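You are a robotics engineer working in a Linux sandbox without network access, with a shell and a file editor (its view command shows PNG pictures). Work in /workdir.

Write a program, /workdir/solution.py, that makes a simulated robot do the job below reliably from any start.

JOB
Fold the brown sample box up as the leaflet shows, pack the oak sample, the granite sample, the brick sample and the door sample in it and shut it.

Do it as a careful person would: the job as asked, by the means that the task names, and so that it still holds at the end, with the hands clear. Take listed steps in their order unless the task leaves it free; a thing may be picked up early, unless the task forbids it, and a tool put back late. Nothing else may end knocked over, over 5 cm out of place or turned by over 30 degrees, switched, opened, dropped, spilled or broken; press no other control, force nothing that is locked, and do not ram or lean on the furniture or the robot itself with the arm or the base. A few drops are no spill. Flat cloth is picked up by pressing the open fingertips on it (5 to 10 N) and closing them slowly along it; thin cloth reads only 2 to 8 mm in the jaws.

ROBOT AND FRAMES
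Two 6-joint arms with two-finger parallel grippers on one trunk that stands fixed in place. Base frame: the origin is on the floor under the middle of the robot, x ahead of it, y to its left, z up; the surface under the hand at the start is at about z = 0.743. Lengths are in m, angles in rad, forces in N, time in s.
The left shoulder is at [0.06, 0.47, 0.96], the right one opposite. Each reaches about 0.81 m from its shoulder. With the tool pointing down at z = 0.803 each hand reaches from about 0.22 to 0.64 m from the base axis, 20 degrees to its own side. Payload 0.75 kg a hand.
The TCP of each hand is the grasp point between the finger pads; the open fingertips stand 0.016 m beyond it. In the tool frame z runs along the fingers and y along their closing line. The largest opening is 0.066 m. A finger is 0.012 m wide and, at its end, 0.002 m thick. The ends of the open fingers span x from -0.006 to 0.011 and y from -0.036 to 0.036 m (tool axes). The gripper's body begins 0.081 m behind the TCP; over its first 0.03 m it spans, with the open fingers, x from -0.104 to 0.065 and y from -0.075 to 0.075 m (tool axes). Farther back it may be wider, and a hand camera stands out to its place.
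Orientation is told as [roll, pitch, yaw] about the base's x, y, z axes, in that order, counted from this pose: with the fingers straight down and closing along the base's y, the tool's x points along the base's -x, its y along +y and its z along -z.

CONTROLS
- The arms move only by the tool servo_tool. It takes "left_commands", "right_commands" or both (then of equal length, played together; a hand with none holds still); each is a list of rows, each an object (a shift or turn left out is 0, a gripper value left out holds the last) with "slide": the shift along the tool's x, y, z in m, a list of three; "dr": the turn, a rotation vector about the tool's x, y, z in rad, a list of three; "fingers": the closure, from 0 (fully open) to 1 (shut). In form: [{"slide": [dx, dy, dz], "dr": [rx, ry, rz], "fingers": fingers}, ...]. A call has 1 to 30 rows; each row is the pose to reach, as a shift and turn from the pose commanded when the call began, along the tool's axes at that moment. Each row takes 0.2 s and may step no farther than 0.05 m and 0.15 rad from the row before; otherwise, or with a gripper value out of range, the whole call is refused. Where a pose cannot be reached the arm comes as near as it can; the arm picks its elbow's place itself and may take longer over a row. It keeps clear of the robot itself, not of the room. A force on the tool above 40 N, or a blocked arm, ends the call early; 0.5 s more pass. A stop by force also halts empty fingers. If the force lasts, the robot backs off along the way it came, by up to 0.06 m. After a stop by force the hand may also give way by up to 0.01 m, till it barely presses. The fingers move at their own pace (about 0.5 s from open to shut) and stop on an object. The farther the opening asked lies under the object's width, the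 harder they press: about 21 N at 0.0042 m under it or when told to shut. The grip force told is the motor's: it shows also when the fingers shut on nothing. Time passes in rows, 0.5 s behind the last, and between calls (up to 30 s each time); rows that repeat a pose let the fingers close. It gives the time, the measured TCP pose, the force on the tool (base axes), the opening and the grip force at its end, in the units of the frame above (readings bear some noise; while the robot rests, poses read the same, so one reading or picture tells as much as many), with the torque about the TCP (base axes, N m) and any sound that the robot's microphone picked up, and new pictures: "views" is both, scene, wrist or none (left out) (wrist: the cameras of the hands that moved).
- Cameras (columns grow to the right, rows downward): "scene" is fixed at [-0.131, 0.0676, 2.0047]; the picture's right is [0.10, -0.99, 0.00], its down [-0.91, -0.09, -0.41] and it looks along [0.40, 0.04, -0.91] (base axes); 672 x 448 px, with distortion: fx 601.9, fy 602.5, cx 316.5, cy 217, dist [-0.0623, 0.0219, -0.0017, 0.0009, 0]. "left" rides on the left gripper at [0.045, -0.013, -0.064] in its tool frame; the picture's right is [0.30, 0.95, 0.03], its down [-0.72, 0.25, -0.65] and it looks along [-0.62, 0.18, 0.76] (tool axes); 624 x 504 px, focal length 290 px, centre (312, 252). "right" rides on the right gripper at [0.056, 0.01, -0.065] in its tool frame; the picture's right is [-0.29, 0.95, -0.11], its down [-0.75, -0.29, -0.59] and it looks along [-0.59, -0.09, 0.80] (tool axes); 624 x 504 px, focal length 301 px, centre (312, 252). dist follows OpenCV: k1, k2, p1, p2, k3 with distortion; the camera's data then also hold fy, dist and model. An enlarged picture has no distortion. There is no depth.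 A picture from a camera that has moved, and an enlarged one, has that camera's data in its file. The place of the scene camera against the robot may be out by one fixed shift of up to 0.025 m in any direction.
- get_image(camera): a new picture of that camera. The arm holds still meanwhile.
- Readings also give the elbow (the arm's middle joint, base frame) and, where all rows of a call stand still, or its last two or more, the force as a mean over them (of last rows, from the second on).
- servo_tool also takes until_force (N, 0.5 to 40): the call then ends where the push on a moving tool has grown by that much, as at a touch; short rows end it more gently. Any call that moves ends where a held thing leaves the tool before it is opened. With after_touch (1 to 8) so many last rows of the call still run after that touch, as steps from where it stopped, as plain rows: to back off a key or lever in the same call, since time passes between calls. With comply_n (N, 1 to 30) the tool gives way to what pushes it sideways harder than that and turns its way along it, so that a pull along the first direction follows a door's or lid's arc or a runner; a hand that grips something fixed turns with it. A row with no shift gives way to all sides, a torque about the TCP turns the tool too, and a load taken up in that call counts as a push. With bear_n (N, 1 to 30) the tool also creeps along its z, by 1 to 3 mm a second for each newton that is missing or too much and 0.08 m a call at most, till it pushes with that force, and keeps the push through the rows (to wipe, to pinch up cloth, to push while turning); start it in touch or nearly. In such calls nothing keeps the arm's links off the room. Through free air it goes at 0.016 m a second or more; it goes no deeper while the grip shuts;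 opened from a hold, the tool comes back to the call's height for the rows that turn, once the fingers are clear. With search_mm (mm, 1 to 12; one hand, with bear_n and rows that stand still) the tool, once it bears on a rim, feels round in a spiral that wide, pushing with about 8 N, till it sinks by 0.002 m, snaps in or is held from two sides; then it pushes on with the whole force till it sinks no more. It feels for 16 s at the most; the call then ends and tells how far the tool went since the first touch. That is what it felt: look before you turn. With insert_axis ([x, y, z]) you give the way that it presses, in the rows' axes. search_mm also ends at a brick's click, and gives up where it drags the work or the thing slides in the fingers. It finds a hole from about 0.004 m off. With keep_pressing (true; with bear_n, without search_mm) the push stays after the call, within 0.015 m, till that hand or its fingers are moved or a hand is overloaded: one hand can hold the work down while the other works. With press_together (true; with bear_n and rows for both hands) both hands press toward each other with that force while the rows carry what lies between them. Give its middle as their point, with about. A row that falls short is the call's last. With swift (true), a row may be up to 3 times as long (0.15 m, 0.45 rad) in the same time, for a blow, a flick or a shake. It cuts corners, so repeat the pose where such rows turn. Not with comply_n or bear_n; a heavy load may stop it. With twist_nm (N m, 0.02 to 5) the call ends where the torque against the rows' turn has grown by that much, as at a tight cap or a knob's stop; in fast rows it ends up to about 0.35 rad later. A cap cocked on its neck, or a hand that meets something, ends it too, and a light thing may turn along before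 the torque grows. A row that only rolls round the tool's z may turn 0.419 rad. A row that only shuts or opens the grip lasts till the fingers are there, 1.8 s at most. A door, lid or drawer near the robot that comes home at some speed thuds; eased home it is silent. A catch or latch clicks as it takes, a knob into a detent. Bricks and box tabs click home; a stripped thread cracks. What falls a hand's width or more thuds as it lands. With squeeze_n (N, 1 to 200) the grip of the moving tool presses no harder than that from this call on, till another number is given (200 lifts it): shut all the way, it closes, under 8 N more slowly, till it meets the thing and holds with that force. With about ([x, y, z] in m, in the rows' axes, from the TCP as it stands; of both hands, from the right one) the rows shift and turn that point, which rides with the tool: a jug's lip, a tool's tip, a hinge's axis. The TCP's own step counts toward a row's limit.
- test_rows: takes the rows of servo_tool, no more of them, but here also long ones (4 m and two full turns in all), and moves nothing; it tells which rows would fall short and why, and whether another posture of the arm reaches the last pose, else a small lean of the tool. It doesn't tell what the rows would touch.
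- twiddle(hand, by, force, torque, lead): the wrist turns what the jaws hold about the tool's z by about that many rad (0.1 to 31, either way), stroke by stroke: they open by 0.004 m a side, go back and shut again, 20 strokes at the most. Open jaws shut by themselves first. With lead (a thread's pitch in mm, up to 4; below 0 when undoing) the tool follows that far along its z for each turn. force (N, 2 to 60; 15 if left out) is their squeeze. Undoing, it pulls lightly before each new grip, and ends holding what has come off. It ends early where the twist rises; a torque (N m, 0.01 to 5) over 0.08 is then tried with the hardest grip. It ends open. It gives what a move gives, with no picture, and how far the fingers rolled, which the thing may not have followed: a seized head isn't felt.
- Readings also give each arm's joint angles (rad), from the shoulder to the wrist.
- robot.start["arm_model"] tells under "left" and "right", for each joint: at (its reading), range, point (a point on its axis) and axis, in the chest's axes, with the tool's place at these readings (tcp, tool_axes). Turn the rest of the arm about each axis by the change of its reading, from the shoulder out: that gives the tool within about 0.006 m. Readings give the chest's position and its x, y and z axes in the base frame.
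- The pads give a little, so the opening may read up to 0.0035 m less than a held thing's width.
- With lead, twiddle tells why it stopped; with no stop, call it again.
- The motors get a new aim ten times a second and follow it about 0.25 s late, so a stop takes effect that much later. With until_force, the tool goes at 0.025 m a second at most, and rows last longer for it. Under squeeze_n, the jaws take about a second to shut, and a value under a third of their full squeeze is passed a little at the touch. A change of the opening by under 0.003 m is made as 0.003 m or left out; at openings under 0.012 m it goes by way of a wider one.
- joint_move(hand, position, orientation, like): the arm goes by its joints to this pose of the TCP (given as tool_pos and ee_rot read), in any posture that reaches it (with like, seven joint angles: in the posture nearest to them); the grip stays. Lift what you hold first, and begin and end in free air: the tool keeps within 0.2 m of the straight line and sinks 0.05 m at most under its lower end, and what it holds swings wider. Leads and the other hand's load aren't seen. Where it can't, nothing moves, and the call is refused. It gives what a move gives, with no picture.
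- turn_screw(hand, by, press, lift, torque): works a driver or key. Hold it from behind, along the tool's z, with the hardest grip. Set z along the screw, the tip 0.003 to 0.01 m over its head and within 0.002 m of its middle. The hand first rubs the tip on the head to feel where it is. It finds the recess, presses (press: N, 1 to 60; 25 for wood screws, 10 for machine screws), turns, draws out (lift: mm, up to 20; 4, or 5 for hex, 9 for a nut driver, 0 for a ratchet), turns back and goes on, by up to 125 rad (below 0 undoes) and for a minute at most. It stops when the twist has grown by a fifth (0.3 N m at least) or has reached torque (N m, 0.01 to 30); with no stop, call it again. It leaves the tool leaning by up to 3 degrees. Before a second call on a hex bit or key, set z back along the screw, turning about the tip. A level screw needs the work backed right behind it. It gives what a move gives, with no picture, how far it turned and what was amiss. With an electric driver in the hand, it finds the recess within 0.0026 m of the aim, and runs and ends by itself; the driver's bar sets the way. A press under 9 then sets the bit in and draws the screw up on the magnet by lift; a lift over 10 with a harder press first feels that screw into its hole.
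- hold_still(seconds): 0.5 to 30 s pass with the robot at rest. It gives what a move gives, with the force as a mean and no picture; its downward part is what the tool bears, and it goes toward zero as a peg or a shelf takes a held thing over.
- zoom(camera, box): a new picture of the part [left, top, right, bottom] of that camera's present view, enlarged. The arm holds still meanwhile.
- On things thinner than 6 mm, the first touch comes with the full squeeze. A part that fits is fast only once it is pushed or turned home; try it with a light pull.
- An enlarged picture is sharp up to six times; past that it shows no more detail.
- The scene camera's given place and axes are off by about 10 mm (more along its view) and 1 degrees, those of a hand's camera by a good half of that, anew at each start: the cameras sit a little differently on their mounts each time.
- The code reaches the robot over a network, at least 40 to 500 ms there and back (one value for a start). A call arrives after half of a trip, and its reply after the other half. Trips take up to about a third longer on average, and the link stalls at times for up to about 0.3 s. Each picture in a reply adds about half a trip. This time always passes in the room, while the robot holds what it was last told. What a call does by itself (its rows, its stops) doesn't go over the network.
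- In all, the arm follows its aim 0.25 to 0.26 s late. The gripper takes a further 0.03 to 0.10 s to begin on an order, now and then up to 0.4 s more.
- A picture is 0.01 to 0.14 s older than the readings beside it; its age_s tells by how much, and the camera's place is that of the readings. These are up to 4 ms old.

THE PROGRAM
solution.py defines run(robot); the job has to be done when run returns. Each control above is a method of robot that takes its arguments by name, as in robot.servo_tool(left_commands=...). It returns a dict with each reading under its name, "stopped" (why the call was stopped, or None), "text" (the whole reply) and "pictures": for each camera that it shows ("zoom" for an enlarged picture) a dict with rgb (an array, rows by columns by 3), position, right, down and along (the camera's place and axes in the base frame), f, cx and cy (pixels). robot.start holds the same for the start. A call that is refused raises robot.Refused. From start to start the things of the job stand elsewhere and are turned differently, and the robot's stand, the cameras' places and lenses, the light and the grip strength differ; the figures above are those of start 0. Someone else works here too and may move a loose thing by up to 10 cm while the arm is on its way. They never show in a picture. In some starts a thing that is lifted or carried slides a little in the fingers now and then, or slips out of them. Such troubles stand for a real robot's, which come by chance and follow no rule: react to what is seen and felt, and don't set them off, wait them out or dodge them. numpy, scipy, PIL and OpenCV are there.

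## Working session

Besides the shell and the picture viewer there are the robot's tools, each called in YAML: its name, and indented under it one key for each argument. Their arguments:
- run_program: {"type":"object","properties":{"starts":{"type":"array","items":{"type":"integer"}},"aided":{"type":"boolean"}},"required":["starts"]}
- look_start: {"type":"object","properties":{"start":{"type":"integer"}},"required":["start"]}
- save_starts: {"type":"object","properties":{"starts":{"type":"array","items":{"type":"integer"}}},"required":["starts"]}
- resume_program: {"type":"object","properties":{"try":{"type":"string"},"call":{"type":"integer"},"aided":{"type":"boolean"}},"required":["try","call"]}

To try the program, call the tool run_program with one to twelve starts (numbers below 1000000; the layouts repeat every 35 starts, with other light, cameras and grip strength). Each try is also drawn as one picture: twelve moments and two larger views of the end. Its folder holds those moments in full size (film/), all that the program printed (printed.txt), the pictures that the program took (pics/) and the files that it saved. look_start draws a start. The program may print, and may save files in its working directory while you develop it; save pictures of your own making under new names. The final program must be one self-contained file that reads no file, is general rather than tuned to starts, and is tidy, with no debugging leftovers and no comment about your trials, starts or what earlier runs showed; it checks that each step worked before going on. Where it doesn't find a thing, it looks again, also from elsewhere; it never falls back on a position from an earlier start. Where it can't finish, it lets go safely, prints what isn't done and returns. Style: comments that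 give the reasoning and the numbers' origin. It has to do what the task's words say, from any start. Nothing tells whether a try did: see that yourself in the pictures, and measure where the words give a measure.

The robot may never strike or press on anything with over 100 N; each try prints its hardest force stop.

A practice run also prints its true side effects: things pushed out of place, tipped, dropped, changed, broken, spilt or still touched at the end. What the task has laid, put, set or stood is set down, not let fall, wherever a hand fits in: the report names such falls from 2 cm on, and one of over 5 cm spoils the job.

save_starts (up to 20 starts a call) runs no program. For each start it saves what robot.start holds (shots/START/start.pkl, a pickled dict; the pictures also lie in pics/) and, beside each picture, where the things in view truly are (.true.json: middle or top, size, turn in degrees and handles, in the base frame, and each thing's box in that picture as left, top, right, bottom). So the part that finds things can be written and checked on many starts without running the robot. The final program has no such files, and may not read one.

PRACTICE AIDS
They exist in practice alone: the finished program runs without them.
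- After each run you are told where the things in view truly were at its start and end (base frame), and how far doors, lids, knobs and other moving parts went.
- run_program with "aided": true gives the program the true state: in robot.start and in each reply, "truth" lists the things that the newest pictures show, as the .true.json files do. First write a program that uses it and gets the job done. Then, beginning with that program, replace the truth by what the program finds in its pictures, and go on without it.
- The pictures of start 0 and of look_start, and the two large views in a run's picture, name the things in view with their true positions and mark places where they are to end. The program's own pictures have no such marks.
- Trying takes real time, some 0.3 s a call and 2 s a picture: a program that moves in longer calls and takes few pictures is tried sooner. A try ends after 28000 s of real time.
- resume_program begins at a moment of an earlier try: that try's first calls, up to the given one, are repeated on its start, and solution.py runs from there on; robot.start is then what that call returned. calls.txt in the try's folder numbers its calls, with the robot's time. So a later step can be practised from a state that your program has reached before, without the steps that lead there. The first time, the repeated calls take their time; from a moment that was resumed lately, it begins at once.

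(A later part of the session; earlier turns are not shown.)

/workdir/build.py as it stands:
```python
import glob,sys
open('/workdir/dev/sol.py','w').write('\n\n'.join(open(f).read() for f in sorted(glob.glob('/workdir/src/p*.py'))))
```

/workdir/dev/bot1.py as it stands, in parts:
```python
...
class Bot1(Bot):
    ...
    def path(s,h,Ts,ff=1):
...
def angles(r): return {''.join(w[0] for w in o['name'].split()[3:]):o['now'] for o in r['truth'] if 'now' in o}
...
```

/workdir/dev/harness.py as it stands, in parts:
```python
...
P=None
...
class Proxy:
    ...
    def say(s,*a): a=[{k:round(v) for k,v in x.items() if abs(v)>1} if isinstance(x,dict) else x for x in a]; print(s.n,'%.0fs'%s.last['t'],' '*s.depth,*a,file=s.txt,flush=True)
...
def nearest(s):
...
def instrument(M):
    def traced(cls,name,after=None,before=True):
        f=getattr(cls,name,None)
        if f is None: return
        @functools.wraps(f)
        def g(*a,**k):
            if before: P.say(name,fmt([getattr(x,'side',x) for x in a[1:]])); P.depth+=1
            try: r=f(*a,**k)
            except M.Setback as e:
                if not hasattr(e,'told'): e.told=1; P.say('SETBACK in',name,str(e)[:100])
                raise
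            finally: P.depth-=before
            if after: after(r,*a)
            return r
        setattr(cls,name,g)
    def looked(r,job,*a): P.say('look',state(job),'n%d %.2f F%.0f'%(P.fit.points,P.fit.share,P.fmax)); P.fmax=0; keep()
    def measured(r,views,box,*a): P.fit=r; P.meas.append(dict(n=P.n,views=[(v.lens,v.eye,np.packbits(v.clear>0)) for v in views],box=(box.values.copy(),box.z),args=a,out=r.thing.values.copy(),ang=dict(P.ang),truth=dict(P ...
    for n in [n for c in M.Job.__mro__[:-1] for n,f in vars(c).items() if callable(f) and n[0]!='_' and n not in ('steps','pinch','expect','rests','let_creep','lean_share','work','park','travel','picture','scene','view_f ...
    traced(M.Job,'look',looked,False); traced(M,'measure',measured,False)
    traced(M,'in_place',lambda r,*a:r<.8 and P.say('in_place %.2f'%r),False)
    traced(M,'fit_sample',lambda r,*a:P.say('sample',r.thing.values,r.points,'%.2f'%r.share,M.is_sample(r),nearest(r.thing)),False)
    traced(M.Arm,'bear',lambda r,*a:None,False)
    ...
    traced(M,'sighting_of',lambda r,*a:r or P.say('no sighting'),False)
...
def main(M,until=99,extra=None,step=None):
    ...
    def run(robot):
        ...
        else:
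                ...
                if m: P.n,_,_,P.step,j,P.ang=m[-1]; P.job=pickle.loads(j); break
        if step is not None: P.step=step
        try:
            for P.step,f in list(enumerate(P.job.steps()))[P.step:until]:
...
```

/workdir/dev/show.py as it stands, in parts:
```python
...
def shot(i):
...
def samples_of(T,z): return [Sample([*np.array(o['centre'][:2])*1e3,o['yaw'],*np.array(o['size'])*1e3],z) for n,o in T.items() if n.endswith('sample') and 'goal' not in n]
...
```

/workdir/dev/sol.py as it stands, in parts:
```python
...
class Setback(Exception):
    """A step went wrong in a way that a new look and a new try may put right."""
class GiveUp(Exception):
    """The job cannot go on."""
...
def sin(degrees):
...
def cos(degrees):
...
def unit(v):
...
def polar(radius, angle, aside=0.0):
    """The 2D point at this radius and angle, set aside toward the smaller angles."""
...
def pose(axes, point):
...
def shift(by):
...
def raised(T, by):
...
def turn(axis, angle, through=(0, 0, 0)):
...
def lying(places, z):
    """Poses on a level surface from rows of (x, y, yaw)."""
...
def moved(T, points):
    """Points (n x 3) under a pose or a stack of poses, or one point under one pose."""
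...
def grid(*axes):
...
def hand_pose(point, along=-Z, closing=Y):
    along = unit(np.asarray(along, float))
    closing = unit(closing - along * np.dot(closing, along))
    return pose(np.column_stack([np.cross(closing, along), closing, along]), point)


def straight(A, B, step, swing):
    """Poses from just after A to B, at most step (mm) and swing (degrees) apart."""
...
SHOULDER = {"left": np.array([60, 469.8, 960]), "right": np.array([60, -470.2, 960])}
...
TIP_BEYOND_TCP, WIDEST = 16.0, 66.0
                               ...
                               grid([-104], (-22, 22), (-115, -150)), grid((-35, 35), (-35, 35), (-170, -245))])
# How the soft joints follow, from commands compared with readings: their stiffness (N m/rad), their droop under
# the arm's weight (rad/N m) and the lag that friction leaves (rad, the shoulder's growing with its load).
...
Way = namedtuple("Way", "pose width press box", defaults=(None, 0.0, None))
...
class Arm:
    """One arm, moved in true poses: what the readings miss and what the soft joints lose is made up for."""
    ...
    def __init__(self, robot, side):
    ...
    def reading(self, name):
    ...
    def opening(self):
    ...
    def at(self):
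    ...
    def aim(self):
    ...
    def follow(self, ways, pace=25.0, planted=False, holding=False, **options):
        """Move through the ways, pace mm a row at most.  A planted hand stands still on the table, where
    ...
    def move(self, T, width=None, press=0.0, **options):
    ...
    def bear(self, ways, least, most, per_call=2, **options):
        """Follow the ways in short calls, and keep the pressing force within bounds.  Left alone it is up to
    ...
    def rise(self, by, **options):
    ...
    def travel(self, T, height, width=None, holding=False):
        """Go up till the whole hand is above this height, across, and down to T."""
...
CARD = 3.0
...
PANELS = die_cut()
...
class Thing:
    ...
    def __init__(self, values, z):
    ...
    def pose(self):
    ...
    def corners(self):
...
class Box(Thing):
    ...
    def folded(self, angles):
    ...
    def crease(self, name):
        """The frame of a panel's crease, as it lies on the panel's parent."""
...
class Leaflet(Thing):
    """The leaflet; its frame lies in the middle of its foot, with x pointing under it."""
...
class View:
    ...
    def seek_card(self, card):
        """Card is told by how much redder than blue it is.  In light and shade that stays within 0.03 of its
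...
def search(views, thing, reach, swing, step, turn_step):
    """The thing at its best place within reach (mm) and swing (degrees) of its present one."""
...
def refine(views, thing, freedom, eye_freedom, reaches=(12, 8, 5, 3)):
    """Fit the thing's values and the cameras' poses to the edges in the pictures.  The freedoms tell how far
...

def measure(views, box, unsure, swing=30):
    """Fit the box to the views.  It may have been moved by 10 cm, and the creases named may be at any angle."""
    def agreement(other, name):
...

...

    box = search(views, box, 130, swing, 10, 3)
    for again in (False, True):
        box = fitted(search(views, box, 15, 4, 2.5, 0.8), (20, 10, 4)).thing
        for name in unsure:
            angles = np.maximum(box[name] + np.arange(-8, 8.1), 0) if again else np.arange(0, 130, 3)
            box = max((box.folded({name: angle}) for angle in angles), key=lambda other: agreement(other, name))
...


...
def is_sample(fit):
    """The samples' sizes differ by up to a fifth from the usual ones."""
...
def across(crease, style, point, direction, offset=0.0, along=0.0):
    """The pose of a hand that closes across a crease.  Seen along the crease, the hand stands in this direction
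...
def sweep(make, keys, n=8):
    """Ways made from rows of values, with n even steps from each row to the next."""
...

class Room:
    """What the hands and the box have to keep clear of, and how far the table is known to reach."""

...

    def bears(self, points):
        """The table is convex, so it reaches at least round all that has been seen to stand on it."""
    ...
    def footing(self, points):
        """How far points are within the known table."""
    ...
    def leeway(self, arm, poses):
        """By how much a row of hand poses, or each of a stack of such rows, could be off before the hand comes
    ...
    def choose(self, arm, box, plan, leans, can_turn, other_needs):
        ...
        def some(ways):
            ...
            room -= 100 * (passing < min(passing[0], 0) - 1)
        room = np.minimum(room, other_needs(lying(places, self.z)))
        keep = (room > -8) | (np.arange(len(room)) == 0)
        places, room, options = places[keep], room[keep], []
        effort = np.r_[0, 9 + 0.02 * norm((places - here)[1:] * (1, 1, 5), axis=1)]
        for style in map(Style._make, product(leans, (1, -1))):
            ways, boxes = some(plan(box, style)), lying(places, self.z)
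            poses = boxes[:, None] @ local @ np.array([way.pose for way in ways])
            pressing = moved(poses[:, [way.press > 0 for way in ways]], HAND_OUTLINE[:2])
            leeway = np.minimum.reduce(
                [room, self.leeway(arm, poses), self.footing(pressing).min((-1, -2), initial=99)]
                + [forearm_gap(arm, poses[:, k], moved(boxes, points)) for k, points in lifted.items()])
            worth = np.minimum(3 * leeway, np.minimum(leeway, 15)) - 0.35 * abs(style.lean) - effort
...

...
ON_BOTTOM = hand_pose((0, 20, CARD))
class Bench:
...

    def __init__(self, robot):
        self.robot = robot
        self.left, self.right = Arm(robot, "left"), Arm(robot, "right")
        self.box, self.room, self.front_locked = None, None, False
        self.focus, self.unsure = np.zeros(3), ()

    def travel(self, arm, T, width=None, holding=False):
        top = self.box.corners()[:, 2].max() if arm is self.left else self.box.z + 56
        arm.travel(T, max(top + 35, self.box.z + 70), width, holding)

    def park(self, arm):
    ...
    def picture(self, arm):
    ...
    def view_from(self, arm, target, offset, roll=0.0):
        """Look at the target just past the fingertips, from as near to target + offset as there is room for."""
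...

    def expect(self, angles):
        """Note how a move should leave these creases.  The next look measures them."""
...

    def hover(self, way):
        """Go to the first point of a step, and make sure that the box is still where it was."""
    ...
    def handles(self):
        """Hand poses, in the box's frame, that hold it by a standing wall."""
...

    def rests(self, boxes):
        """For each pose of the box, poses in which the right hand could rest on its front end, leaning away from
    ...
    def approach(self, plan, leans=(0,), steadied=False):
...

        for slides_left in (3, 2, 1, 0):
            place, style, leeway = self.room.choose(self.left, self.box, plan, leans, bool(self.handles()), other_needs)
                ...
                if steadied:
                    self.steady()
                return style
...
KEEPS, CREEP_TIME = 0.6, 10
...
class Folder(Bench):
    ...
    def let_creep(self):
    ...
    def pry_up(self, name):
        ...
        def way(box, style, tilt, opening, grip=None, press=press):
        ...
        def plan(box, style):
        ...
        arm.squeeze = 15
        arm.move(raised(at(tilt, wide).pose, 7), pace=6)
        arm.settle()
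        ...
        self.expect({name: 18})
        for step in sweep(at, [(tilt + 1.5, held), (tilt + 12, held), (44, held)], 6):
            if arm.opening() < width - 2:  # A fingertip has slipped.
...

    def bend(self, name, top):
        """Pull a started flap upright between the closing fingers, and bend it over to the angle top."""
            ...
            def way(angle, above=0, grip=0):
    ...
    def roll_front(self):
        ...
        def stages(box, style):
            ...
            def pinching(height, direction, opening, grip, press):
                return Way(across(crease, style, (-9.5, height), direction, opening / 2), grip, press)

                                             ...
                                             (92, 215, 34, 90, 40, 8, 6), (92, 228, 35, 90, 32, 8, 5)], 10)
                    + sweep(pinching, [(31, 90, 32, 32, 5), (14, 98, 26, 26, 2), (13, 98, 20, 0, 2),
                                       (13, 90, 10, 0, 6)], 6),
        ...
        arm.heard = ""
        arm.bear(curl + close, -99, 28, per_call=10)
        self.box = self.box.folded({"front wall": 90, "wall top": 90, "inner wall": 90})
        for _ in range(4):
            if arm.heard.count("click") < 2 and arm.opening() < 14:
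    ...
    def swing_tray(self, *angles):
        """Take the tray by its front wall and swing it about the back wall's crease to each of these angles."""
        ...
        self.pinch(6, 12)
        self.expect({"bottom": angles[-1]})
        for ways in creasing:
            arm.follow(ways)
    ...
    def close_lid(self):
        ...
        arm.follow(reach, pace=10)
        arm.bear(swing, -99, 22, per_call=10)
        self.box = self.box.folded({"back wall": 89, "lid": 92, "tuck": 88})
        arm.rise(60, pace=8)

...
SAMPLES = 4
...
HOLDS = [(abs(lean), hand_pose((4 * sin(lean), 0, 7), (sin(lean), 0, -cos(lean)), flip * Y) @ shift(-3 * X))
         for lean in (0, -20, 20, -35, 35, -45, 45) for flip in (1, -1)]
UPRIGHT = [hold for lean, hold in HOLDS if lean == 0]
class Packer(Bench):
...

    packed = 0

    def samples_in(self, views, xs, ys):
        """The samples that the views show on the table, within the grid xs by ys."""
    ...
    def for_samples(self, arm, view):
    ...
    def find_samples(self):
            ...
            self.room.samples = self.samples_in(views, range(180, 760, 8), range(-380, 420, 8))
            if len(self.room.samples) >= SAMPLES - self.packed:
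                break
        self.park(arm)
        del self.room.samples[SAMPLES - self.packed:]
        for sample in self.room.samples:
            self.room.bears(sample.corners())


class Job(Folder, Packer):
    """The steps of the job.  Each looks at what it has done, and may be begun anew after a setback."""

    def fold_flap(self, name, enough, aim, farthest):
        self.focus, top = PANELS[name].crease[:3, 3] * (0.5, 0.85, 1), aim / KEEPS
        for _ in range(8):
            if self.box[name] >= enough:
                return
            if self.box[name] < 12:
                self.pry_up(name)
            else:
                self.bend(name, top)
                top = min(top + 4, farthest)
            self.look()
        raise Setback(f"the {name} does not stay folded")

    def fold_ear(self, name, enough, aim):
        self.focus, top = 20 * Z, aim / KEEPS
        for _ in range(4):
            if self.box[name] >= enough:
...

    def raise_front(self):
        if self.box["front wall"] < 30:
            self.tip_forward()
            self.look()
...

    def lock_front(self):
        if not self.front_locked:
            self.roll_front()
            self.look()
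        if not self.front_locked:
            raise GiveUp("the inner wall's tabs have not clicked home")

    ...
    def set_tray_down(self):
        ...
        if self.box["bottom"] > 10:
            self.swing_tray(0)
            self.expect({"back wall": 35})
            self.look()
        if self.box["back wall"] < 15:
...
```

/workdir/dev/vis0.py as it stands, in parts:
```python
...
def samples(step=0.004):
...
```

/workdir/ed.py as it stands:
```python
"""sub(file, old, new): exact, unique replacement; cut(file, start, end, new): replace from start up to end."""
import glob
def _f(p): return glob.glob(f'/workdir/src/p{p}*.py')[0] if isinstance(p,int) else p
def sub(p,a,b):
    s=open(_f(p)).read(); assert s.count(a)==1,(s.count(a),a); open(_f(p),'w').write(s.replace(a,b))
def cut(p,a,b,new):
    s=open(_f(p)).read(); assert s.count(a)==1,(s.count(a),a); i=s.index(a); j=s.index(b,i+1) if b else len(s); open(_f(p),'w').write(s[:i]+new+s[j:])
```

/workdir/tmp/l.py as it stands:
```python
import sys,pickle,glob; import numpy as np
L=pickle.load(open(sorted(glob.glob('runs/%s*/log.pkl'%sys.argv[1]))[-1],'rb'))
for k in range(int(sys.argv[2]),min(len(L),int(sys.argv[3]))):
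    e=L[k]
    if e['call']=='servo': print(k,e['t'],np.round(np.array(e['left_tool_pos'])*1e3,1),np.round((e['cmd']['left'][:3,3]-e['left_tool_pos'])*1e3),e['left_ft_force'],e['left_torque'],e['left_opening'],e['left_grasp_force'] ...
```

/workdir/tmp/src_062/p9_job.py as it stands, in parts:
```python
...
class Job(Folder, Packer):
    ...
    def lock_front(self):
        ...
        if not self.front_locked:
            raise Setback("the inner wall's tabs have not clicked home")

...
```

View /workdir/tmp/m.png

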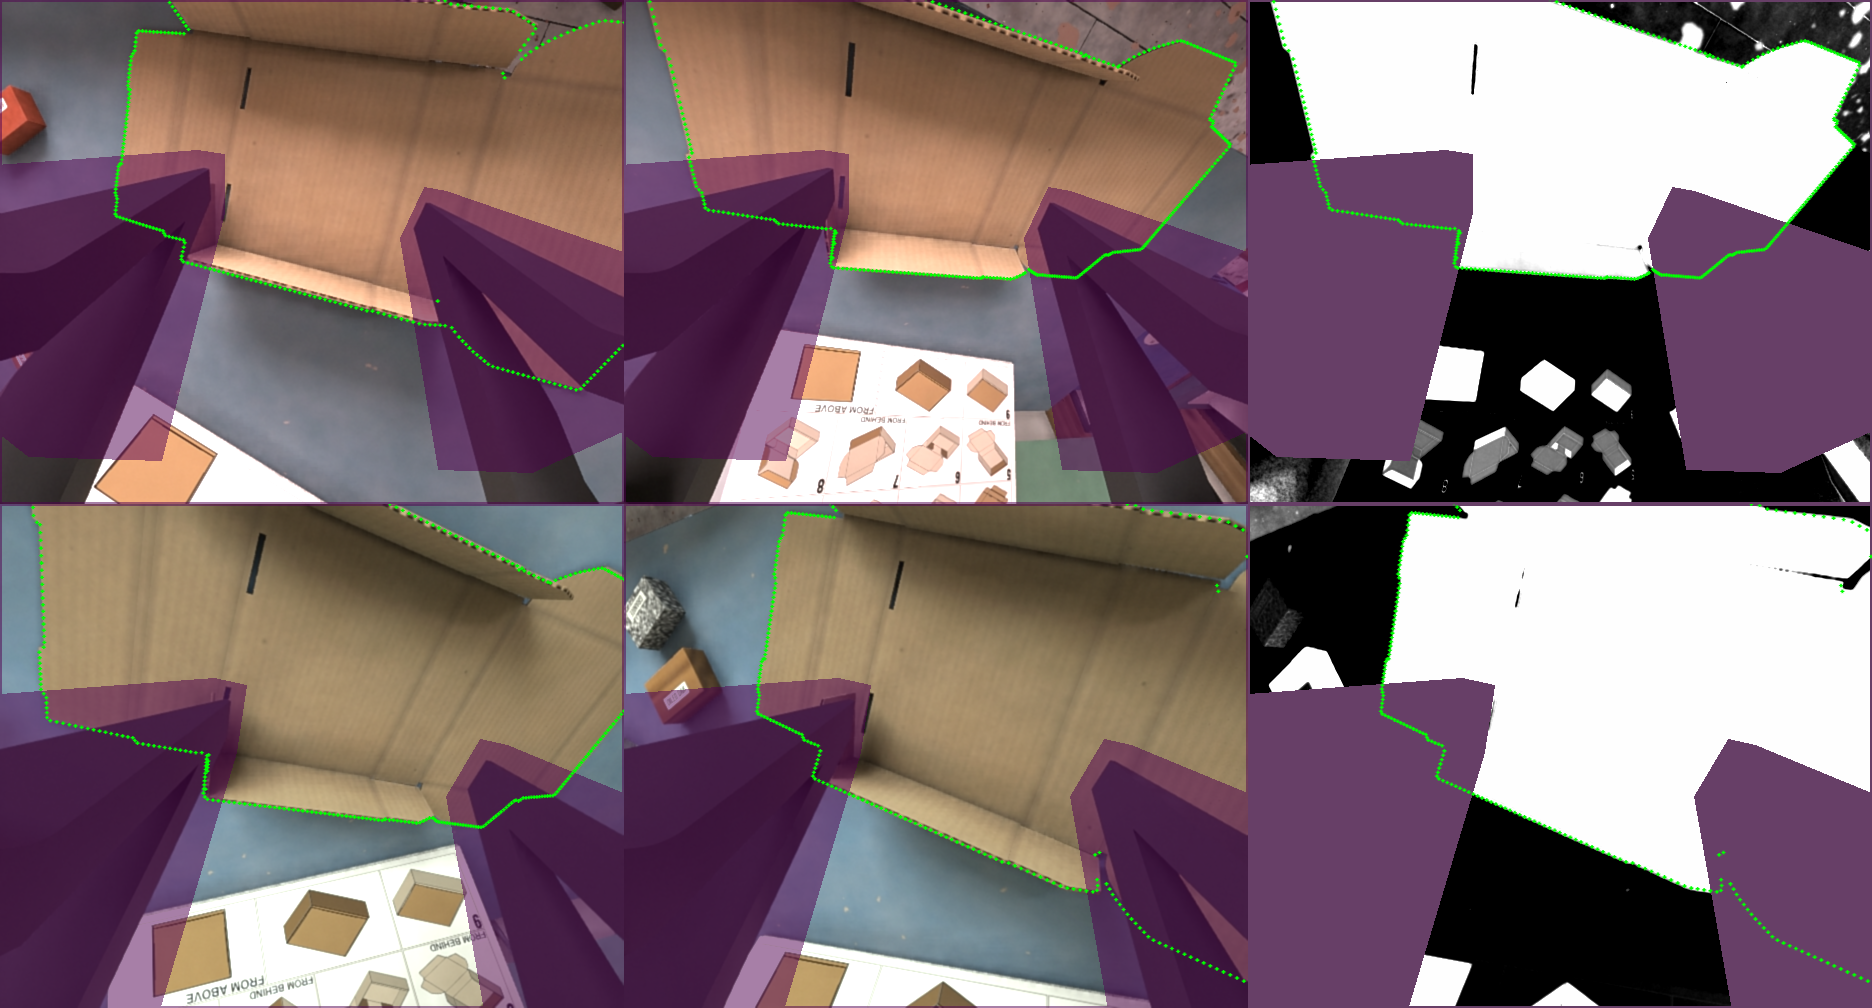

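```bash
cd /workdir && cat > tmp/a.py <<'E'
from show import *
class R: pass
out=[]
for i in range(20):
    st,box,T=shot(i); r=R(); r.start=st; arms=[Arm(r,'left'),Arm(r,'right')]; room=Room(box); S=samples_of(T,box.z); room.leaflet=Leaflet([box.values[0]+260,box.values[1]+80,box.values[2]],box.z)
    o=[]
    for s in S:
        room.samples=[t for t in S if t is not s]
        res=[]
        for cross in ((0,),(0,-10,10)):
            H=np.array([turn(X,c,(0,0,7))@raised(h,abs(c)*.3) for l,h in HOLDS for c in cross])
            ok=[max(room.leeway(a,(lying([*s.values[:2],y],box.z)@H)[:,None]).max() for a in arms)>0 for y in s.values[2]+np.arange(0,180,10)]
            res.append(ok)
        direct=room.leeway(arms[0],(s.pose@np.array(UPRIGHT))[:,None]).max()>0
        o.append('(%.0f,%.0f r%.0f g%.0f%s%s)'%(*s.values[:2],min(norm(s.values[:2]-SHOULDER[a][:2]) for a in SHOULDER),min(norm(s.values[:2]-t.values[:2]) for t in room.samples),' L'*int(direct),'' if all(res[0]) else ' %d%%/%d%% now%d'%(100*np.mean(res[0]),100*np.mean(res[1]),res[0][0])))
    print(i,*o)
E
./py tmp/a.py
```

```text
0 (542,-71 r626 g136 66%/100% now0) (396,-39 r547 g98) (283,-191 r357 g149) (421,-134 r493 g98)
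1 (427,-122 r506 g116) (522,-228 r522 g142) (351,-209 r391 g116) (569,-80 r641 g148 61%/77% now1)
2 (300,-161 r391 g121) (318,-41 r501 g121 L) (440,-78 r546 g122) (558,-108 r616 g122 77%/100% now1)
3 (392,-166 r450 g144) (323,-34 r509 g108 L) (256,-119 r402 g108) (495,21 r625 g181)
4 (541,-179 r562 g141) (547,-38 r651 g141 77%/100% now1) (334,-68 r487 g150) (338,-218 r375 g150)
5 (224,110 r395 g151 66%/88% now1) (481,4 r628 g135) (347,22 r532 g135 L) (418,178 r462 g171 L)
6 (331,-30 r517 g135 L) (530,-139 r575 g98) (373,-168 r435 g130) (460,-71 r565 g98)
7 (417,-60 r544 g99) (258,-120 r402 g104) (321,-37 r506 g99 L) (562,-124 r610 g158 77%/100% now1)
8 (433,-176 r475 g112) (426,-64 r547 g112) (549,-153 r583 g118) (259,-125 r398 g178)
9 (455,-81 r555 g103) (353,-97 r474 g103) (376,-216 r406 g121) (602,-145 r632 g160 61%/83% now1)
10 (287,71 r459 g157 L) (424,-6 r590 g117) (646,113 r686 g180 38%/55% now0) (538,-31 r649 g117 94%/100% now1)
11 (626,-83 r686 g178 33%/44% now1) (425,-229 r437 g98) (386,-139 r465 g98) (524,-229 r523 g99)
12 (322,25 r516 g114 L) (509,95 r585 g87 L) (425,74 r538 g87 L) (504,0 r646 g95)
13 (333,-114 r449 g141) (502,44 r614 g94) (421,-4 r590 g94) (515,-54 r617 g99)
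14 (422,-26 r573 g82) (342,-46 r509 g82 L) (534,-6 r663 g114) (494,-169 r528 g160)
15 (474,-180 r506 g93) (560,-145 r596 g93 88%/100% now1) (231,-124 r386 g171 72%/83% now0) (397,-81 r515 g125)
16 (519,-92 r595 g98 88%/100% now1) (418,-41 r559 g82 94%/100% now1) (307,14 r518 g124 L) (426,-123 r504 g82)
17 (428,-57 r553 g114) (622,-159 r642 g219 61%/83% now1) (317,-82 r466 g93) (369,-159 r439 g93)
18 (448,-122 r521 g116) (219,-158 r350 g130 61%/77% now0) (334,-98 r462 g116) (399,-235 r413 g123)
19 (492,-37 r612 g101) (504,-137 r555 g101) (277,31 r490 g98 L) (375,27 r543 g98 L)
```

```bash
cd /workdir && cp -r src tmp/src_067 && cat > tmp/e.py <<'E'
from ed import *
# hands gap
sub(2,'''# How the soft joints follow''','''# The same as balls of 33 mm radius, for the gap between the two hands.
HAND_BALLS = np.concatenate([grid([0], [0], range(-245, -30, 30)), grid([0], (-50, -25, 25, 50), [-105]),
                             grid((25, 45), [0], [-100]), grid((-30, -55, -85), [0], [-132])])
# How the soft joints follow''')
sub(6,'''class Room:''','''def hands_gap(poses, others):
    """For each of the other hand's poses, how far it stays from a hand that goes through the given ones."""
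    return norm(moved(others, HAND_BALLS)[:, :, None] - moved(poses, HAND_BALLS).reshape(-1, 3), axis=-1).min((1, 2)) - 66


class Room:''')
cut(6,'''        room = np.minimum(room, other_needs(''','''        effort = np.r_''','''        keep = (room > -8) | (np.arange(len(room)) == 0)
        places, room, options = places[keep], room[keep], []
        boxes = lying(places, self.z)
        other_leeway = other_needs(boxes)
''')
sub(6,'''            ways, boxes = some(plan(box, style)), lying(places, self.z)
''','''            ways = some(plan(box, style))
''')
sub(6,'''                [room, self.leeway(arm, poses), self.footing(pressing).min((-1, -2), initial=99)]
''','''                [room, other_leeway(style), self.leeway(arm, poses), self.footing(pressing).min((-1, -2), initial=99)]
''')
cut(7,'''    def rests(self, boxes):''','''        for slides_left in''','''    def rests(self):
        """Poses, in the box's frame, in which the right hand can rest on its front end, leaning away from it."""
        spot, leans = ((-75, 59), (45, 60)) if self.front_locked else ((-182, CARD + 2), (30, 43))
        return np.array([hand_pose((x, *spot), (*polar(sin(lean), toward), -cos(lean)), (*polar(flip, toward + 90), 0))
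                         for x, lean, toward, flip in product((-55, 55), leans, (70, 90, 110), (1, -1))])

    def rest_gaps(self, ways):
        """How far the right hand stays from the left one's ways, in each of its rests and coming down to it."""
        poses = inv(self.box.pose) @ np.array([way.pose for way in ways])
        return np.minimum(hands_gap(poses, self.rests()), hands_gap(poses[[0, -1]], raised(self.rests(), 70)))

    def steady(self, ways):
        poses = self.box.pose @ self.rests()
        rest = poses[np.minimum(self.room.leeway(self.right, poses[:, None]), self.rest_gaps(ways)).argmax()]
        self.travel(self.right, raised(rest, 25), 20)
        self.right.move(rest, press=4, pace=5)
        self.right.bear([Way(rest, None, 10)] * 3, 9, 14, per_call=1)

    def approach(self, plan, leans=(0,), steadied=False, left_of=-np.inf):
        """Put the box where there is room for the ways plan(box, style), go to the first and return the style."""
        def other_needs(boxes):
            holds = boxes[1:, None] @ np.array(self.handles() or [ON_BOTTOM])
            leeway = np.minimum(np.r_[np.inf, self.room.leeway(self.left, holds[:, :, None]).max(1) + 5],
                                moved(boxes, PANELS["bottom"].pieces[0])[..., 1].min(1) - left_of)
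            if not steadied:
                return lambda style: leeway
            resting = self.room.leeway(self.right, (boxes[:, None] @ self.rests())[:, :, None])
            return lambda style: np.minimum(leeway, np.minimum(resting, self.rest_gaps(plan(self.box, style))).max(1))

''')
sub(7,'''                    self.steady()''','''                    self.steady(plan(self.box, style))''')
sub(1,'''    closing = unit(closing - along''','''    closing = unit(np.asarray(closing) - along''')
# look
sub(7,'''self.focus, self.unsure = np.zeros(3), ()''','''self.focus, self.outcomes = np.zeros(3), [{}]''')
cut(7,'''    def expect(self, angles):''','''    def hover(''','''    def expect(self, *outcomes):
        """Note at which angles a move may leave some creases, the likeliest first.  The next look decides."""
        self.outcomes = [*outcomes, {name: self.box[name] for name in outcomes[0]}]
        self.box = self.box.folded(outcomes[0])

    def look(self):
        """Measure the box from two sides of the point in focus.  It may have been moved by 10 cm; if it is not
        made out within that, it is looked for farther afield, from higher up."""
        target, views = moved(self.box.pose, self.focus), []
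        for offsets, reach, swing, enough in ((((-100, -60, 260), (40, 70, 260)), 130, 30, 0.78),
                                              (((-60, 100, 400), (-60, -100, 400)), 260, 90, 0.66)):
            for offset in sorted(offsets, key=lambda offset: norm(target + offset - self.left.aim()[:3, 3])):
                views.append(self.view_from(self.left, target, offset, self.box.values[2]))
                views[-1].seek_card(self.left.card_colour)
            fits = []
            for outcome in self.outcomes:
                if all(fit.share < 0.88 for fit in fits):  # The right shape has some 0.85 to 0.99 of its outline.
                    fits.append(measure(views, self.box.folded(outcome), list(outcome), reach, swing))
            fit = max(fits, key=lambda fit: fit.points * fit.share ** 3)
            if fit.points > 60 and fit.share > enough:
                self.box, self.outcomes = fit.thing, [{}]
                return views
        raise Setback("the box does not look as it should")

''')
sub(7,'''        top = self.box.corners()[:, 2].max() if arm is self.left else self.box.z + 56
''','''        tops = [self.box.folded(outcome).corners()[:, 2].max() for outcome in self.outcomes]
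        top = max(tops) if arm is self.left else self.box.z + 56
''')
sub(5,'''def measure(views, box, unsure, swing=30):
    """Fit the box to the views.  It may have been moved by 10 cm, and the creases named may be at any angle."""''','''def measure(views, box, unsure, reach, swing):
    """Fit the box to the views.  One unsure crease may be at any angle; several are near their given ones."""''')
sub(5,'''search(views, box, 130, swing, 10, 3)''','''search(views, box, reach, swing, 7 + reach / 40, 2 + swing / 30)''')
sub(5,'''    for again in (False, True):''','''    for near in (len(unsure) > 1, True):''')
sub(5,'''0) if again else np''','''0) if near else np''')
# pry
sub(8,'''wide).pose, 7), pace=6)''','''wide).pose, 10), pace=6)''')
cut(8,'''        for step in sweep(at, [(tilt + 1.5''','''    def bend(''','''        for tilt in np.r_[tilt + np.arange(1.5, 12, 2), np.linspace(tilt + 15, 44, 7)]:
            arm.bear([at(tilt, held)], 25, 27, planted=True)
            if arm.opening() < width - 2:  # A fingertip has slipped.
                break
        if arm.reading("grasp_force") > 4:
            self.let_creep()
        # The flap is eased back before it is let go, or it would kick the box away.
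        arm.follow(sweep(lambda tilt, press: at(tilt, held, None, press), [(tilt, press - 3), (tilt / 2, 6)], 6),
                   planted=True)
        arm.follow([Way(raised(arm.aim(), 3), WIDEST)] * 3 + [Way(raised(arm.aim(), 30))], pace=8)

''')
# roll
cut(8,'''                return Way(across(crease, style, (-9.5, height)''','''                    + sweep(pinching, [(31''','''                return Way(across(crease, style, (-3.5, height), direction, opening / 2), grip, press)

            held = (wall, inner, 20, inner, CARD, 0, 0)
            return ([way(1, wall, inner, reach, inner, CARD, 0, 0)._replace(width=30) for reach in (70, 20)],
                    # Curl it over in the grip, till it slopes so little that a fingertip does not slide on it.
                    # Then the outer finger presses it down while the inner one slips out from under it.
                    sweep(partial(way, 1), [held, (92, max(inner, 100), 20, max(inner, 100), CARD, -20, 1),
                                            (92, 162, 20, 162, CARD, -10, 8), (92, 177, 20, 152, 32, -3, 12),
                                            (92, 188, 20, 115, 54, 0, 13), (92, 195, 20, 78, 54, 0, 13),
                                            (92, 195, 20, 78, 16, 0, 13)], 10),
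                    # The inner finger takes over, the outer one steps behind the wall, and both close.
                    sweep(partial(way, -1), [(92, 183, 35, 78, 16, 0, 13), (92, 197, 35, 124, 16, 0, 6),
                                             (92, 197, 35, 116, 66, 2, 6), (92, 212, 35, 90, 66, 2, 6),
                                             (92, 217, 35, 90, 40, 2, 6), (92, 228, 35, 90, 32, 2, 5)], 10)
''')
cut(8,'''        arm.bear(curl + close''','''        for _ in range(4):''','''        self.expect(*({"front wall": a, "wall top": b, "inner wall": c}
                      for a, b, c in ((90, 80, 100), (48, 43, 5), (50, 45, 30), (54, 50, 55))))
        arm.bear(curl + close, -99, 28, per_call=10)
''')
sub(8,'''        self.box = self.box.folded({"back wall": 89, "lid": 92, "tuck": 88})
''','')
sub(8,'''        arm.bear(swing, -99, 22''','''        self.expect(*({"back wall": a, "lid": b, "tuck": c}
                      for a, b, c in ((89, 92, 88), (85, 80, 88), (65, 60, 68), (50, 50, 66), (42, 25, 64))))
        arm.bear(swing, -99, 22''')
sub(9,'''self.focus, top = 20 * Z, aim / KEEPS''','''self.focus, top = PANELS[name].crease[:3, 3] * (0.5, 0.9, 0) + 25 * Z, aim / KEEPS''')
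sub(9,'''    def raise_front(self):
''','''    def raise_front(self):
        self.focus = (0, -80, 30)
''')
sub(9,'''    def lock_front(self):
''','''    def lock_front(self):
        self.focus = (0, -80, 30)
''')
sub(9,'''raise GiveUp("the inner wall's''','''raise Setback("the inner wall's''')
sub(9,'''            self.swing_tray(0)
            self.expect({"back wall": 35})
''','''            self.swing_tray(0)
''')
sub(8,'''        self.expect({"bottom": angles[-1]})
''','''        self.expect({"bottom": angles[-1], "back wall": 0 if angles[-1] else 35})
''')
# packing
sub(9,'''    packed = 0

''','''    def __init__(self, robot):
        super().__init__(robot)
        self.packed, self.carried = [], None

''')
sub(9,'''            if len(self.room.samples) >= SAMPLES - self.packed:''','''            if len(self.room.samples) >= SAMPLES - len(self.packed):''')
sub(9,'''        del self.room.samples[SAMPLES - self.packed:]''','''        del self.room.samples[SAMPLES - len(self.packed):]''')
sub(9,'''            self.room.bears(sample.corners())

''','''            self.room.bears(sample.corners())

    def reach_for(self, arm, sample, hold):
        """Go close to a hold on a sample, measure the sample from there and return it as it lies now."""
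        self.park(self.left if arm is self.right else self.right)
        self.travel(arm, raised(sample.pose @ hold, 15) @ shift(-60 * Z), WIDEST)
        views = [self.for_samples(arm, self.picture(arm))]
        fit = refine(views, search(views, sample, 15, 12, 3, 3), (5, 5, 5, 1.5, 1.5, 1), (0.3, 0.001), (16, 8, 5))
        if not is_sample(fit):
            raise Setback("a sample is no longer where it was")
        return fit.thing

    def drag(self, arm, sample, touch, place):
        """Draw a sample along under the fingertips."""
        sample = self.reach_for(arm, sample, touch)
        start = sample.pose @ touch
        arm.follow([Way(raised(start, 15), 16)] * 3 + [Way(start, None, 5)], pace=8)
        arm.bear([Way(start, None, 12)] * 2, 12, 16, per_call=1)
        arm.bear([Way(T, None, 12) for T in straight(start, lying(place, sample.z) @ touch, 5, 5)], 12, 18, per_call=6)
        arm.rise(40, pace=8)

''')
sub('dev/harness.py',"'expect','rests',","'expect','rests','rest_gaps',")
E
python3 tmp/e.py 2>&1 || PYTHONPATH=. python3 tmp/e.py; python3 build.py
cat > solution.py <<'E'
import sys; sys.path.insert(0,'/workdir/dev')
import sol, harness
run=harness.main(sol,until=8)
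E
```

```text
(no output)
```

```bash
cd /workdir && python3 - <<'E'
from ed import *
sub('dev/harness.py',"        if step is not None: P.step=step\n","        for k,v in vars(M.Job(P)).items() if 'left' in robot.start.get('pictures',{}) and 'right' in robot.start['pictures'] else dict(outcomes=[{}],packed=[],carried=None).items(): P.job.__dict__.setdefault(k,v)\n        if step is not None: P.step=step\n")
E
cat > solution.py <<'E'
import sys; sys.path.insert(0,'/workdir/dev')
import sol, harness
from sol import *
def drags(J,P):
    for s in list(J.room.samples):
        d=unit(s.values[:2]-SHOULDER['right'][:2]); r=norm(s.values[:2]-SHOULDER['right'][:2]); lean=40 if r>500 else 0
        touch=inv(s.pose)@hand_pose((*s.values[:2],s.z+20),(*d*sin(lean),-cos(lean)),(-d[1],d[0],0))
        try:
            J.drag(J.right,s,touch,s.values[:3]-np.r_[40*d,0]); s.values[:2]-=40*d
            t=J.reach_for(J.right,s,touch); P.say('after',t.values,s.values,harness.nearest(t))
        except Setback: pass
def run(robot):
    if robot.start['t']<300: harness.main(sol,until=2,extra=drags)(robot)
    else: harness.main(sol,until=8)(robot)
E
grep -n "find_samples\|fold_flap" runs/067_start11/log.txt | head -3; grep -n "lock_front" runs/067_start1/log.txt runs/063_start7/log.txt| head
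```

```text
3:58 167s  find_samples 
10:67 199s  fold_flap far side 78 83.5 141
20:145 349s  fold_flap near side 78 83.5 141
runs/067_start1/log.txt:61:338 867s  lock_front 
runs/067_start1/log.txt:69:356 910s  lock_front 
runs/067_start1/log.txt:76:366 935s  lock_front 
runs/063_start7/log.txt:66:338 817s  lock_front 
```

resume_program:
  try: "067_start14"
  call: 278
  aided: true

```text
start 14: the program ran to its end; ended at 1026 s after 123 calls; force stops 1, the hardest at 40 N; side effects: none; picture: runs/068_start14/film.png
truly, at the start (base frame, m): brown sample box middle [0.447, 0.251, 0.747], turned -31.0 degrees; oak sample middle [0.422, -0.026, 0.756], turned 108.0 degrees; brown sample box inside top [0.448, 0.253, 0.749], turned -31.0 degrees; granite sample middle [0.342, -0.046, 0.756], turned -63.0 degrees; brick sample middle [0.534, -0.006, 0.755], turned 133.0 degrees; door sample middle [0.494, -0.169, 0.755], turned -30.0 degrees; brown sample box front wall middle [0.391, 0.157, 0.747], turned to -0.0 degrees (shut 90.0, open 0.0); brown sample box wall top middle [0.375, 0.131, 0.747], turned to -0.0 degrees (shut 90.0, open 0.0); brown sample box left front ear middle [0.285, 0.223, 0.747], turned to -0.0 degrees (shut 90.0, open 0.0); brown sample box inner wall middle [0.359, 0.105, 0.747], turned to -0.0 degrees (shut 90.0, open 0.0); brown sample box left side middle [0.341, 0.315, 0.747], turned to 0.0 degrees (shut 90.0, open 0.0); brown sample box right front ear middle [0.498, 0.095, 0.747], turned to -0.0 degrees (shut 90.0, open 0.0); brown sample box right side middle [0.554, 0.187, 0.747], turned to 0.0 degrees (shut 90.0, open 0.0); brown sample box back wall middle [0.503, 0.345, 0.747], turned to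 -0.0 degrees (shut 90.0, open 0.0); brown sample box left back ear middle [0.396, 0.407, 0.747], turned to 0.0 degrees (shut 90.0, open 0.0); brown sample box right back ear middle [0.609, 0.28, 0.747], turned to 0.0 degrees (shut 90.0, open 0.0)
truly, at the end (base frame, m): brown sample box middle [0.532, 0.378, 0.747], turned -26.0 degrees; oak sample middle [0.422, -0.026, 0.756], turned 108.0 degrees; brown sample box inside top [0.533, 0.379, 0.749], turned -26.0 degrees; granite sample middle [0.342, -0.046, 0.756], turned -63.0 degrees; brick sample middle [0.534, -0.006, 0.755], turned 133.0 degrees; door sample middle [0.494, -0.169, 0.755], turned -30.0 degrees; brown sample box inner wall middle [0.464, 0.242, 0.787], turned to 42.7 degrees (shut 90.0, open 0.0); brown sample box wall top middle [0.47, 0.254, 0.76], turned to 13.3 degrees (shut 90.0, open 0.0); brown sample box left front ear middle [0.429, 0.335, 0.779], turned to 78.9 degrees (shut 90.0, open 0.0); brown sample box front wall middle [0.483, 0.281, 0.753], turned to 12.1 degrees (shut 90.0, open 0.0); brown sample box right front ear middle [0.56, 0.271, 0.779], turned to 79.8 degrees (shut 90.0, open 0.0); brown sample box left side middle [0.441, 0.423, 0.774], turned to 79.9 degrees (shut 90.0, open 0.0); brown sample box right side middle [0.622, 0.333, 0.774], turned to 80.3 degrees (shut 90.0, open 0.0); brown sample box left back ear middle [0.489, 0.519, 0.774], turned to -1.1 degrees (shut 90.0, open 0.0); brown sample box back wall middle [0.581, 0.476, 0.747], turned to -0.2 degrees (shut 90.0, open 0.0); brown sample box right back ear middle [0.671, 0.429, 0.774], turned to -1.0 degrees (shut 90.0, open 0.0)
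truly, parts that move: brown sample box front wall turns from 90 (shut) to 0 (open) degrees: -0 at the start, -0.5 to 91.6 on the way, 12.1 at the end; brown sample box wall top turns from 90 (shut) to 0 (open) degrees: -0 at the start, -0 to 42.7 on the way, 13.3 at the end; brown sample box left front ear turns from 90 (shut) to 0 (open) degrees: -0 at the start, -5.3 to 139.4 on the way, 78.9 at the end; brown sample box inner wall turns from 90 (shut) to 0 (open) degrees: -0 at the start, -0 to 86.5 on the way, 42.7 at the end; brown sample box left side turns from 90 (shut) to 0 (open) degrees: 0 at the start, 0 to 138.2 on the way, 79.9 at the end; brown sample box right front ear turns from 90 (shut) to 0 (open) degrees: -0 at the start, -5.8 to 139.1 on the way, 79.8 at the end; brown sample box right side turns from 90 (shut) to 0 (open) degrees: 0 at the start, 0 to 138.5 on the way, 80.3 at the end; brown sample box back wall turns from 90 (shut) to 0 (open) degrees: -0 at the start, -2.2 to 1.5 on the way, -0.2 at the end
```

resume_program:
  try: "067_start11"
  call: 67
  aided: true

```text
start 11: the program ran to its end; ended at 298 s after 53 calls; force stops 0; side effects: none; picture: runs/069_start11/film.png
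truly, at the start (base frame, m): brown sample box middle [0.407, 0.134, 0.733], turned 0.0 degrees; oak sample middle [0.626, -0.083, 0.742], turned 39.0 degrees; brown sample box inside top [0.407, 0.135, 0.734], turned 0.0 degrees; granite sample middle [0.425, -0.229, 0.742], turned -29.0 degrees; brick sample middle [0.386, -0.139, 0.741], turned -52.0 degrees; door sample middle [0.524, -0.229, 0.74], turned -112.0 degrees; brown sample box back wall middle [0.406, 0.243, 0.733], turned to -0.0 degrees (shut 90.0, open 0.0); brown sample box left side middle [0.282, 0.133, 0.733], turned to 0.0 degrees (shut 90.0, open 0.0); brown sample box left back ear middle [0.282, 0.241, 0.733], turned to 0.0 degrees (shut 90.0, open 0.0); brown sample box front wall middle [0.407, 0.024, 0.733], turned to -0.0 degrees (shut 90.0, open 0.0); brown sample box right side middle [0.531, 0.134, 0.733], turned to 0.0 degrees (shut 90.0, open 0.0); brown sample box right back ear middle [0.53, 0.241, 0.733], turned to 0.0 degrees (shut 90.0, open 0.0); brown sample box wall top middle [0.407, -0.007, 0.733], turned to -0.0 degrees (shut 90.0, open 0.0); brown sample box left front ear middle [0.283, 0.026, 0.733], turned to -0.0 degrees (shut 90.0, open 0.0); brown sample box lid middle [0.406, 0.347, 0.733], turned to 0.0 degrees (shut 90.0, open 0.0); brown sample box right front ear middle [0.531, 0.026, 0.733], turned to -0.0 degrees (shut 90.0, open 0.0)
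truly, at the end (base frame, m): brown sample box middle [0.407, 0.133, 0.733], turned 0.0 degrees; oak sample middle [0.602, -0.101, 0.742], turned 39.0 degrees; brown sample box inside top [0.407, 0.135, 0.734], turned 0.0 degrees; granite sample middle [0.41, -0.241, 0.742], turned -35.0 degrees; brick sample middle [0.362, -0.164, 0.741], turned -52.0 degrees; door sample middle [0.508, -0.24, 0.74], turned -114.0 degrees; brown sample box right front ear middle [0.531, 0.026, 0.733], turned to 0.0 degrees (shut 90.0, open 0.0); brown sample box inner wall middle [0.407, -0.037, 0.733], turned to -0.0 degrees (shut 90.0, open 0.0); brown sample box wall top middle [0.407, -0.007, 0.733], turned to -0.0 degrees (shut 90.0, open 0.0); brown sample box front wall middle [0.407, 0.024, 0.733], turned to 0.0 degrees (shut 90.0, open 0.0); brown sample box left lid wing middle [0.293, 0.35, 0.733], turned to 0.0 degrees (shut 90.0, open 0.0); brown sample box lid flap middle [0.406, 0.446, 0.733], turned to 0.0 degrees (shut 90.0, open 0.0); brown sample box right side middle [0.531, 0.134, 0.733], turned to 0.0 degrees (shut 90.0, open 0.0); brown sample box lid middle [0.406, 0.347, 0.733], turned to 0.0 degrees (shut 90.0, open 0.0); brown sample box left back ear middle [0.283, 0.241, 0.733], turned to 0.0 degrees (shut 90.0, open 0.0); brown sample box back wall middle [0.407, 0.243, 0.733], turned to -0.0 degrees (shut 90.0, open 0.0)
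truly, parts that move: brown sample box back wall turns from 90 (shut) to 0 (open) degrees: -0 at the start, -0 to -0 on the way, -0 at the end; brown sample box left side turns from 90 (shut) to 0 (open) degrees: 0 at the start, 0 to 0 on the way, 0 at the end; brown sample box left back ear turns from 90 (shut) to 0 (open) degrees: 0 at the start, 0 to 0 on the way, 0 at the end; brown sample box front wall turns from 90 (shut) to 0 (open) degrees: -0 at the start, -0 to -0 on the way, 0 at the end; brown sample box right side turns from 90 (shut) to 0 (open) degrees: 0 at the start, 0 to 0 on the way, 0 at the end; brown sample box right back ear turns from 90 (shut) to 0 (open) degrees: 0 at the start, 0 to 0 on the way, 0 at the end; brown sample box wall top turns from 90 (shut) to 0 (open) degrees: -0 at the start, -0 to -0 on the way, -0 at the end; brown sample box left front ear turns from 90 (shut) to 0 (open) degrees: -0 at the start, -0 to -0 on the way, 0 at the end
```

```bash
cd /workdir && ./lg 068; cat runs/069_start11/log.txt | cut -c1-170; ./py dev/l.py 068_start14 283 303 "front wall" fw,wt,iw
```

```text
== 068_start14
roll_front; @302 479 298 -25 fw=39/41 wt=51/19 iw=5/42 rs=82/82 ls=82/82 rfe=100/82 lfe=83/80 0.94 F23
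@302 SETBACK in lock_front the inner wall's tabs have not clicked home; @306 479 297 -25 fw=37/41 0.86 F7
roll_front; left!; @353 493 315 -26 fw=51/52 wt=35/10 iw=5/34 rs=79/79 ls=79/79 lfe=83/83 0.94 F34
@353 SETBACK in lock_front the inner wall's tabs have not clicked home; @357 493 315 -26 0.96 F9
roll_front; @401 522 376 -26 fw=7/12 wt=47/13 iw=5/43 rs=81/80 rfe=100/80 lfe=83/79 0.92 F16
@401 SETBACK in lock_front the inner wall's tabs have not clicked home; @401 FAILED [('run', 93), ('attempt', 1576)] GiveUp(Setback("the inner wall's tabs have not clicked home"))
real 291s cpu 22s
67 199s  drag right [ 387.6 -131.8  128.1   62.8   41.2   20.5] [ 0. -0. 20.] [ 359.8 -160.5  128.1]
67 199s   reach_for right [ 387.6 -131.8  128.1   62.8   41.2   20.5] [ 0. -0. 20.]
76 215s  reach_for right [ 359.8 -160.5  128.1   62.8   41.2   20.5] [ 0. -0. 20.]
79 218s  after [ 362.1 -155.   127.9   63.1   41.2   20.6] [ 359.8 -160.5  128.1   62.8   41.2   20.5] brick d[0. 9.] -0 size[64. 41. 20.]
79 218s  drag right [ 427.8 -221.8  150.1   61.4   44.5   20.5] [ 0.  0. 20.] [ 394.7 -244.1  150.1]
79 218s   reach_for right [ 427.8 -221.8  150.1   61.4   44.5   20.5] [ 0.  0. 20.]
88 233s  reach_for right [ 394.7 -244.1  150.1   61.4   44.5   20.5] [ 0.  0. 20.]
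91 236s  after [ 412.9 -231.8  145.5   62.3   45.4   20.8] [ 394.7 -244.1  150.1   61.4   44.5   20.5] grani d[3. 9.] 1 size[62. 43. 21.]
91 236s  drag right [ 527.7 -221.3   67.2   69.9   46.3   20.5] [ 0.  0. 20.] [ 492.4 -240.1   67.2]
91 236s   reach_for right [ 527.7 -221.3   67.2   69.9   46.3   20.5] [ 0.  0. 20.]
101 258s  reach_for right [ 492.4 -240.1   67.2   69.9   46.3   20.5] [ 0.  0. 20.]
103 262s   ! right hand out of reach, approached as far as the arm can: row 5 (row 5: the arm can't take that pose from this posture; short by 0.003 m and 0.052 rad)
104 266s   ! right hand out of reach, approached as far as the arm can: row 19 (row 19: joint 4, 6 at its end (1 is at the shoulder); short by 0.003 m and 0.035 rad)
105 266s  after [ 505.7 -231.1   67.7   65.4   48.2   20.4] [ 492.4 -240.1   67.2   69.9   46.3   20.5] door  d[-2.  9.] 2 size[68. 47. 18.]
105 266s  drag right [629.5 -74.6  38.8  70.2  43.7  20.5] [ 0.  0. 20.] [596.6 -97.4  38.8]
105 266s   reach_for right [629.5 -74.6  38.8  70.2  43.7  20.5] [ 0.  0. 20.]
117 294s  reach_for right [596.6 -97.4  38.8  70.2  43.7  20.5] [ 0.  0. 20.]
120 297s  after [599.  -92.3  38.9  71.1  47.1  22.1] [596.6 -97.4  38.8  70.2  43.7  20.5] oak s d[-3.  9.] -0 size[72. 46. 22.]
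120 297s  DONE 405 141 0.4 (d-2,8,0 t0)
120 297s  real 59s cpu 1s
283 in 55,60.4 out 56,59.1 a48 e0,-1 F5,7,-0 o1.9 g28 47 1 0 B-85,7,-1 t0
284 in 15,81.2 out 17,81.4 a95 e-2,-1 F1,5,-0 o1.9 g28 76 8 9 B-82,8,-1 t0
285 in -14,66.8 out -14,68.6 a156 e2,2 F0,-8,16 o2.0 g28 88 43 26 B-80,9,-1 t0
286 in -33,34.0 out -19,59.8 a152 e6,1 F2,1,12 o29.1 g7 91 39 53 B-80,10,-1 t0
287 in -65,32.5 out -20,57.6 a119 e9,2 F2,6,9 o51.3 g3 91 40 59 B-80,9,-1 t0
288 in -73,61.1 out -19,53.9 a82 e9,1 F1,-4,20 o54.2 g0 91 37 77 B-80,7,-1 t0
289 in -51,45.4 out -32,41.3 a78 e-4,-11 F-3,-3,3 o19.4 g0 88 36 86 B-78,6,-1 t0
290 in -41,40.9 out -27,47.6 a114 e2,-8 F-0,-3,2 o16.3 g1 85 35 79 B-70,5,-1 t0
291 in -45,42.5 out 5,68.6 a118 e-1,-5 F-1,5,-0 o55.9 g0 58 32 74 B-66,7,-1 t0
292 in -28,39.6 out 38,46.5 a96 e14,-0 F0,-1,2 o66.0 g0 36 32 79 B-82,5,33 t25
293 in -39,27.4 out 6,27.2 a90 e1,-10 F1,2,0 o44.9 g0 42 20 46 B-133,5,-1 t0
294 in -37,23.7 out -3,23.6 a90 e-0,-9 F-1,-2,1 o34.0 g0 42 20 46 B-133,5,-1 t0
295 in -30,16.5 out -2,20.5 a98 e-0,6 F-1,-5,23 o27.7 g17 42 34 46 B-133,7,-1 t0
296 in -30,17.2 out -7,17.6 a91 e-9,4 F-4,-6,18 o22.8 g26 44 38 43 B-133,9,-1 t0
297 in -30,17.3 out -8,17.1 a89 e-10,4 F-3,-7,18 o21.9 g25 44 36 42 B-133,9,-1 t0
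298 in -30,82.9 out 14,82.8 a90 e0,-0 F-0,0,-3 o44.0 g0 41 19 42 B-127,9,-1 t0
299 in -93,180.4 out -33,206.8 a114 e-1,0 F1,-7,-2 o66.0 g0 41 19 42 B-127,9,-1 t0
301 in 23,215.8 out 87,200.4 a77 e-0,-1 F2,7,2 o66.0 g0 41 19 42 B-127,9,-1 t0
303 in -21,216.0 out 44,200.9 a77 e-2,-0 F2,6,-0 o66.0 g0 41 19 42 B-127,9,-1 t0
```

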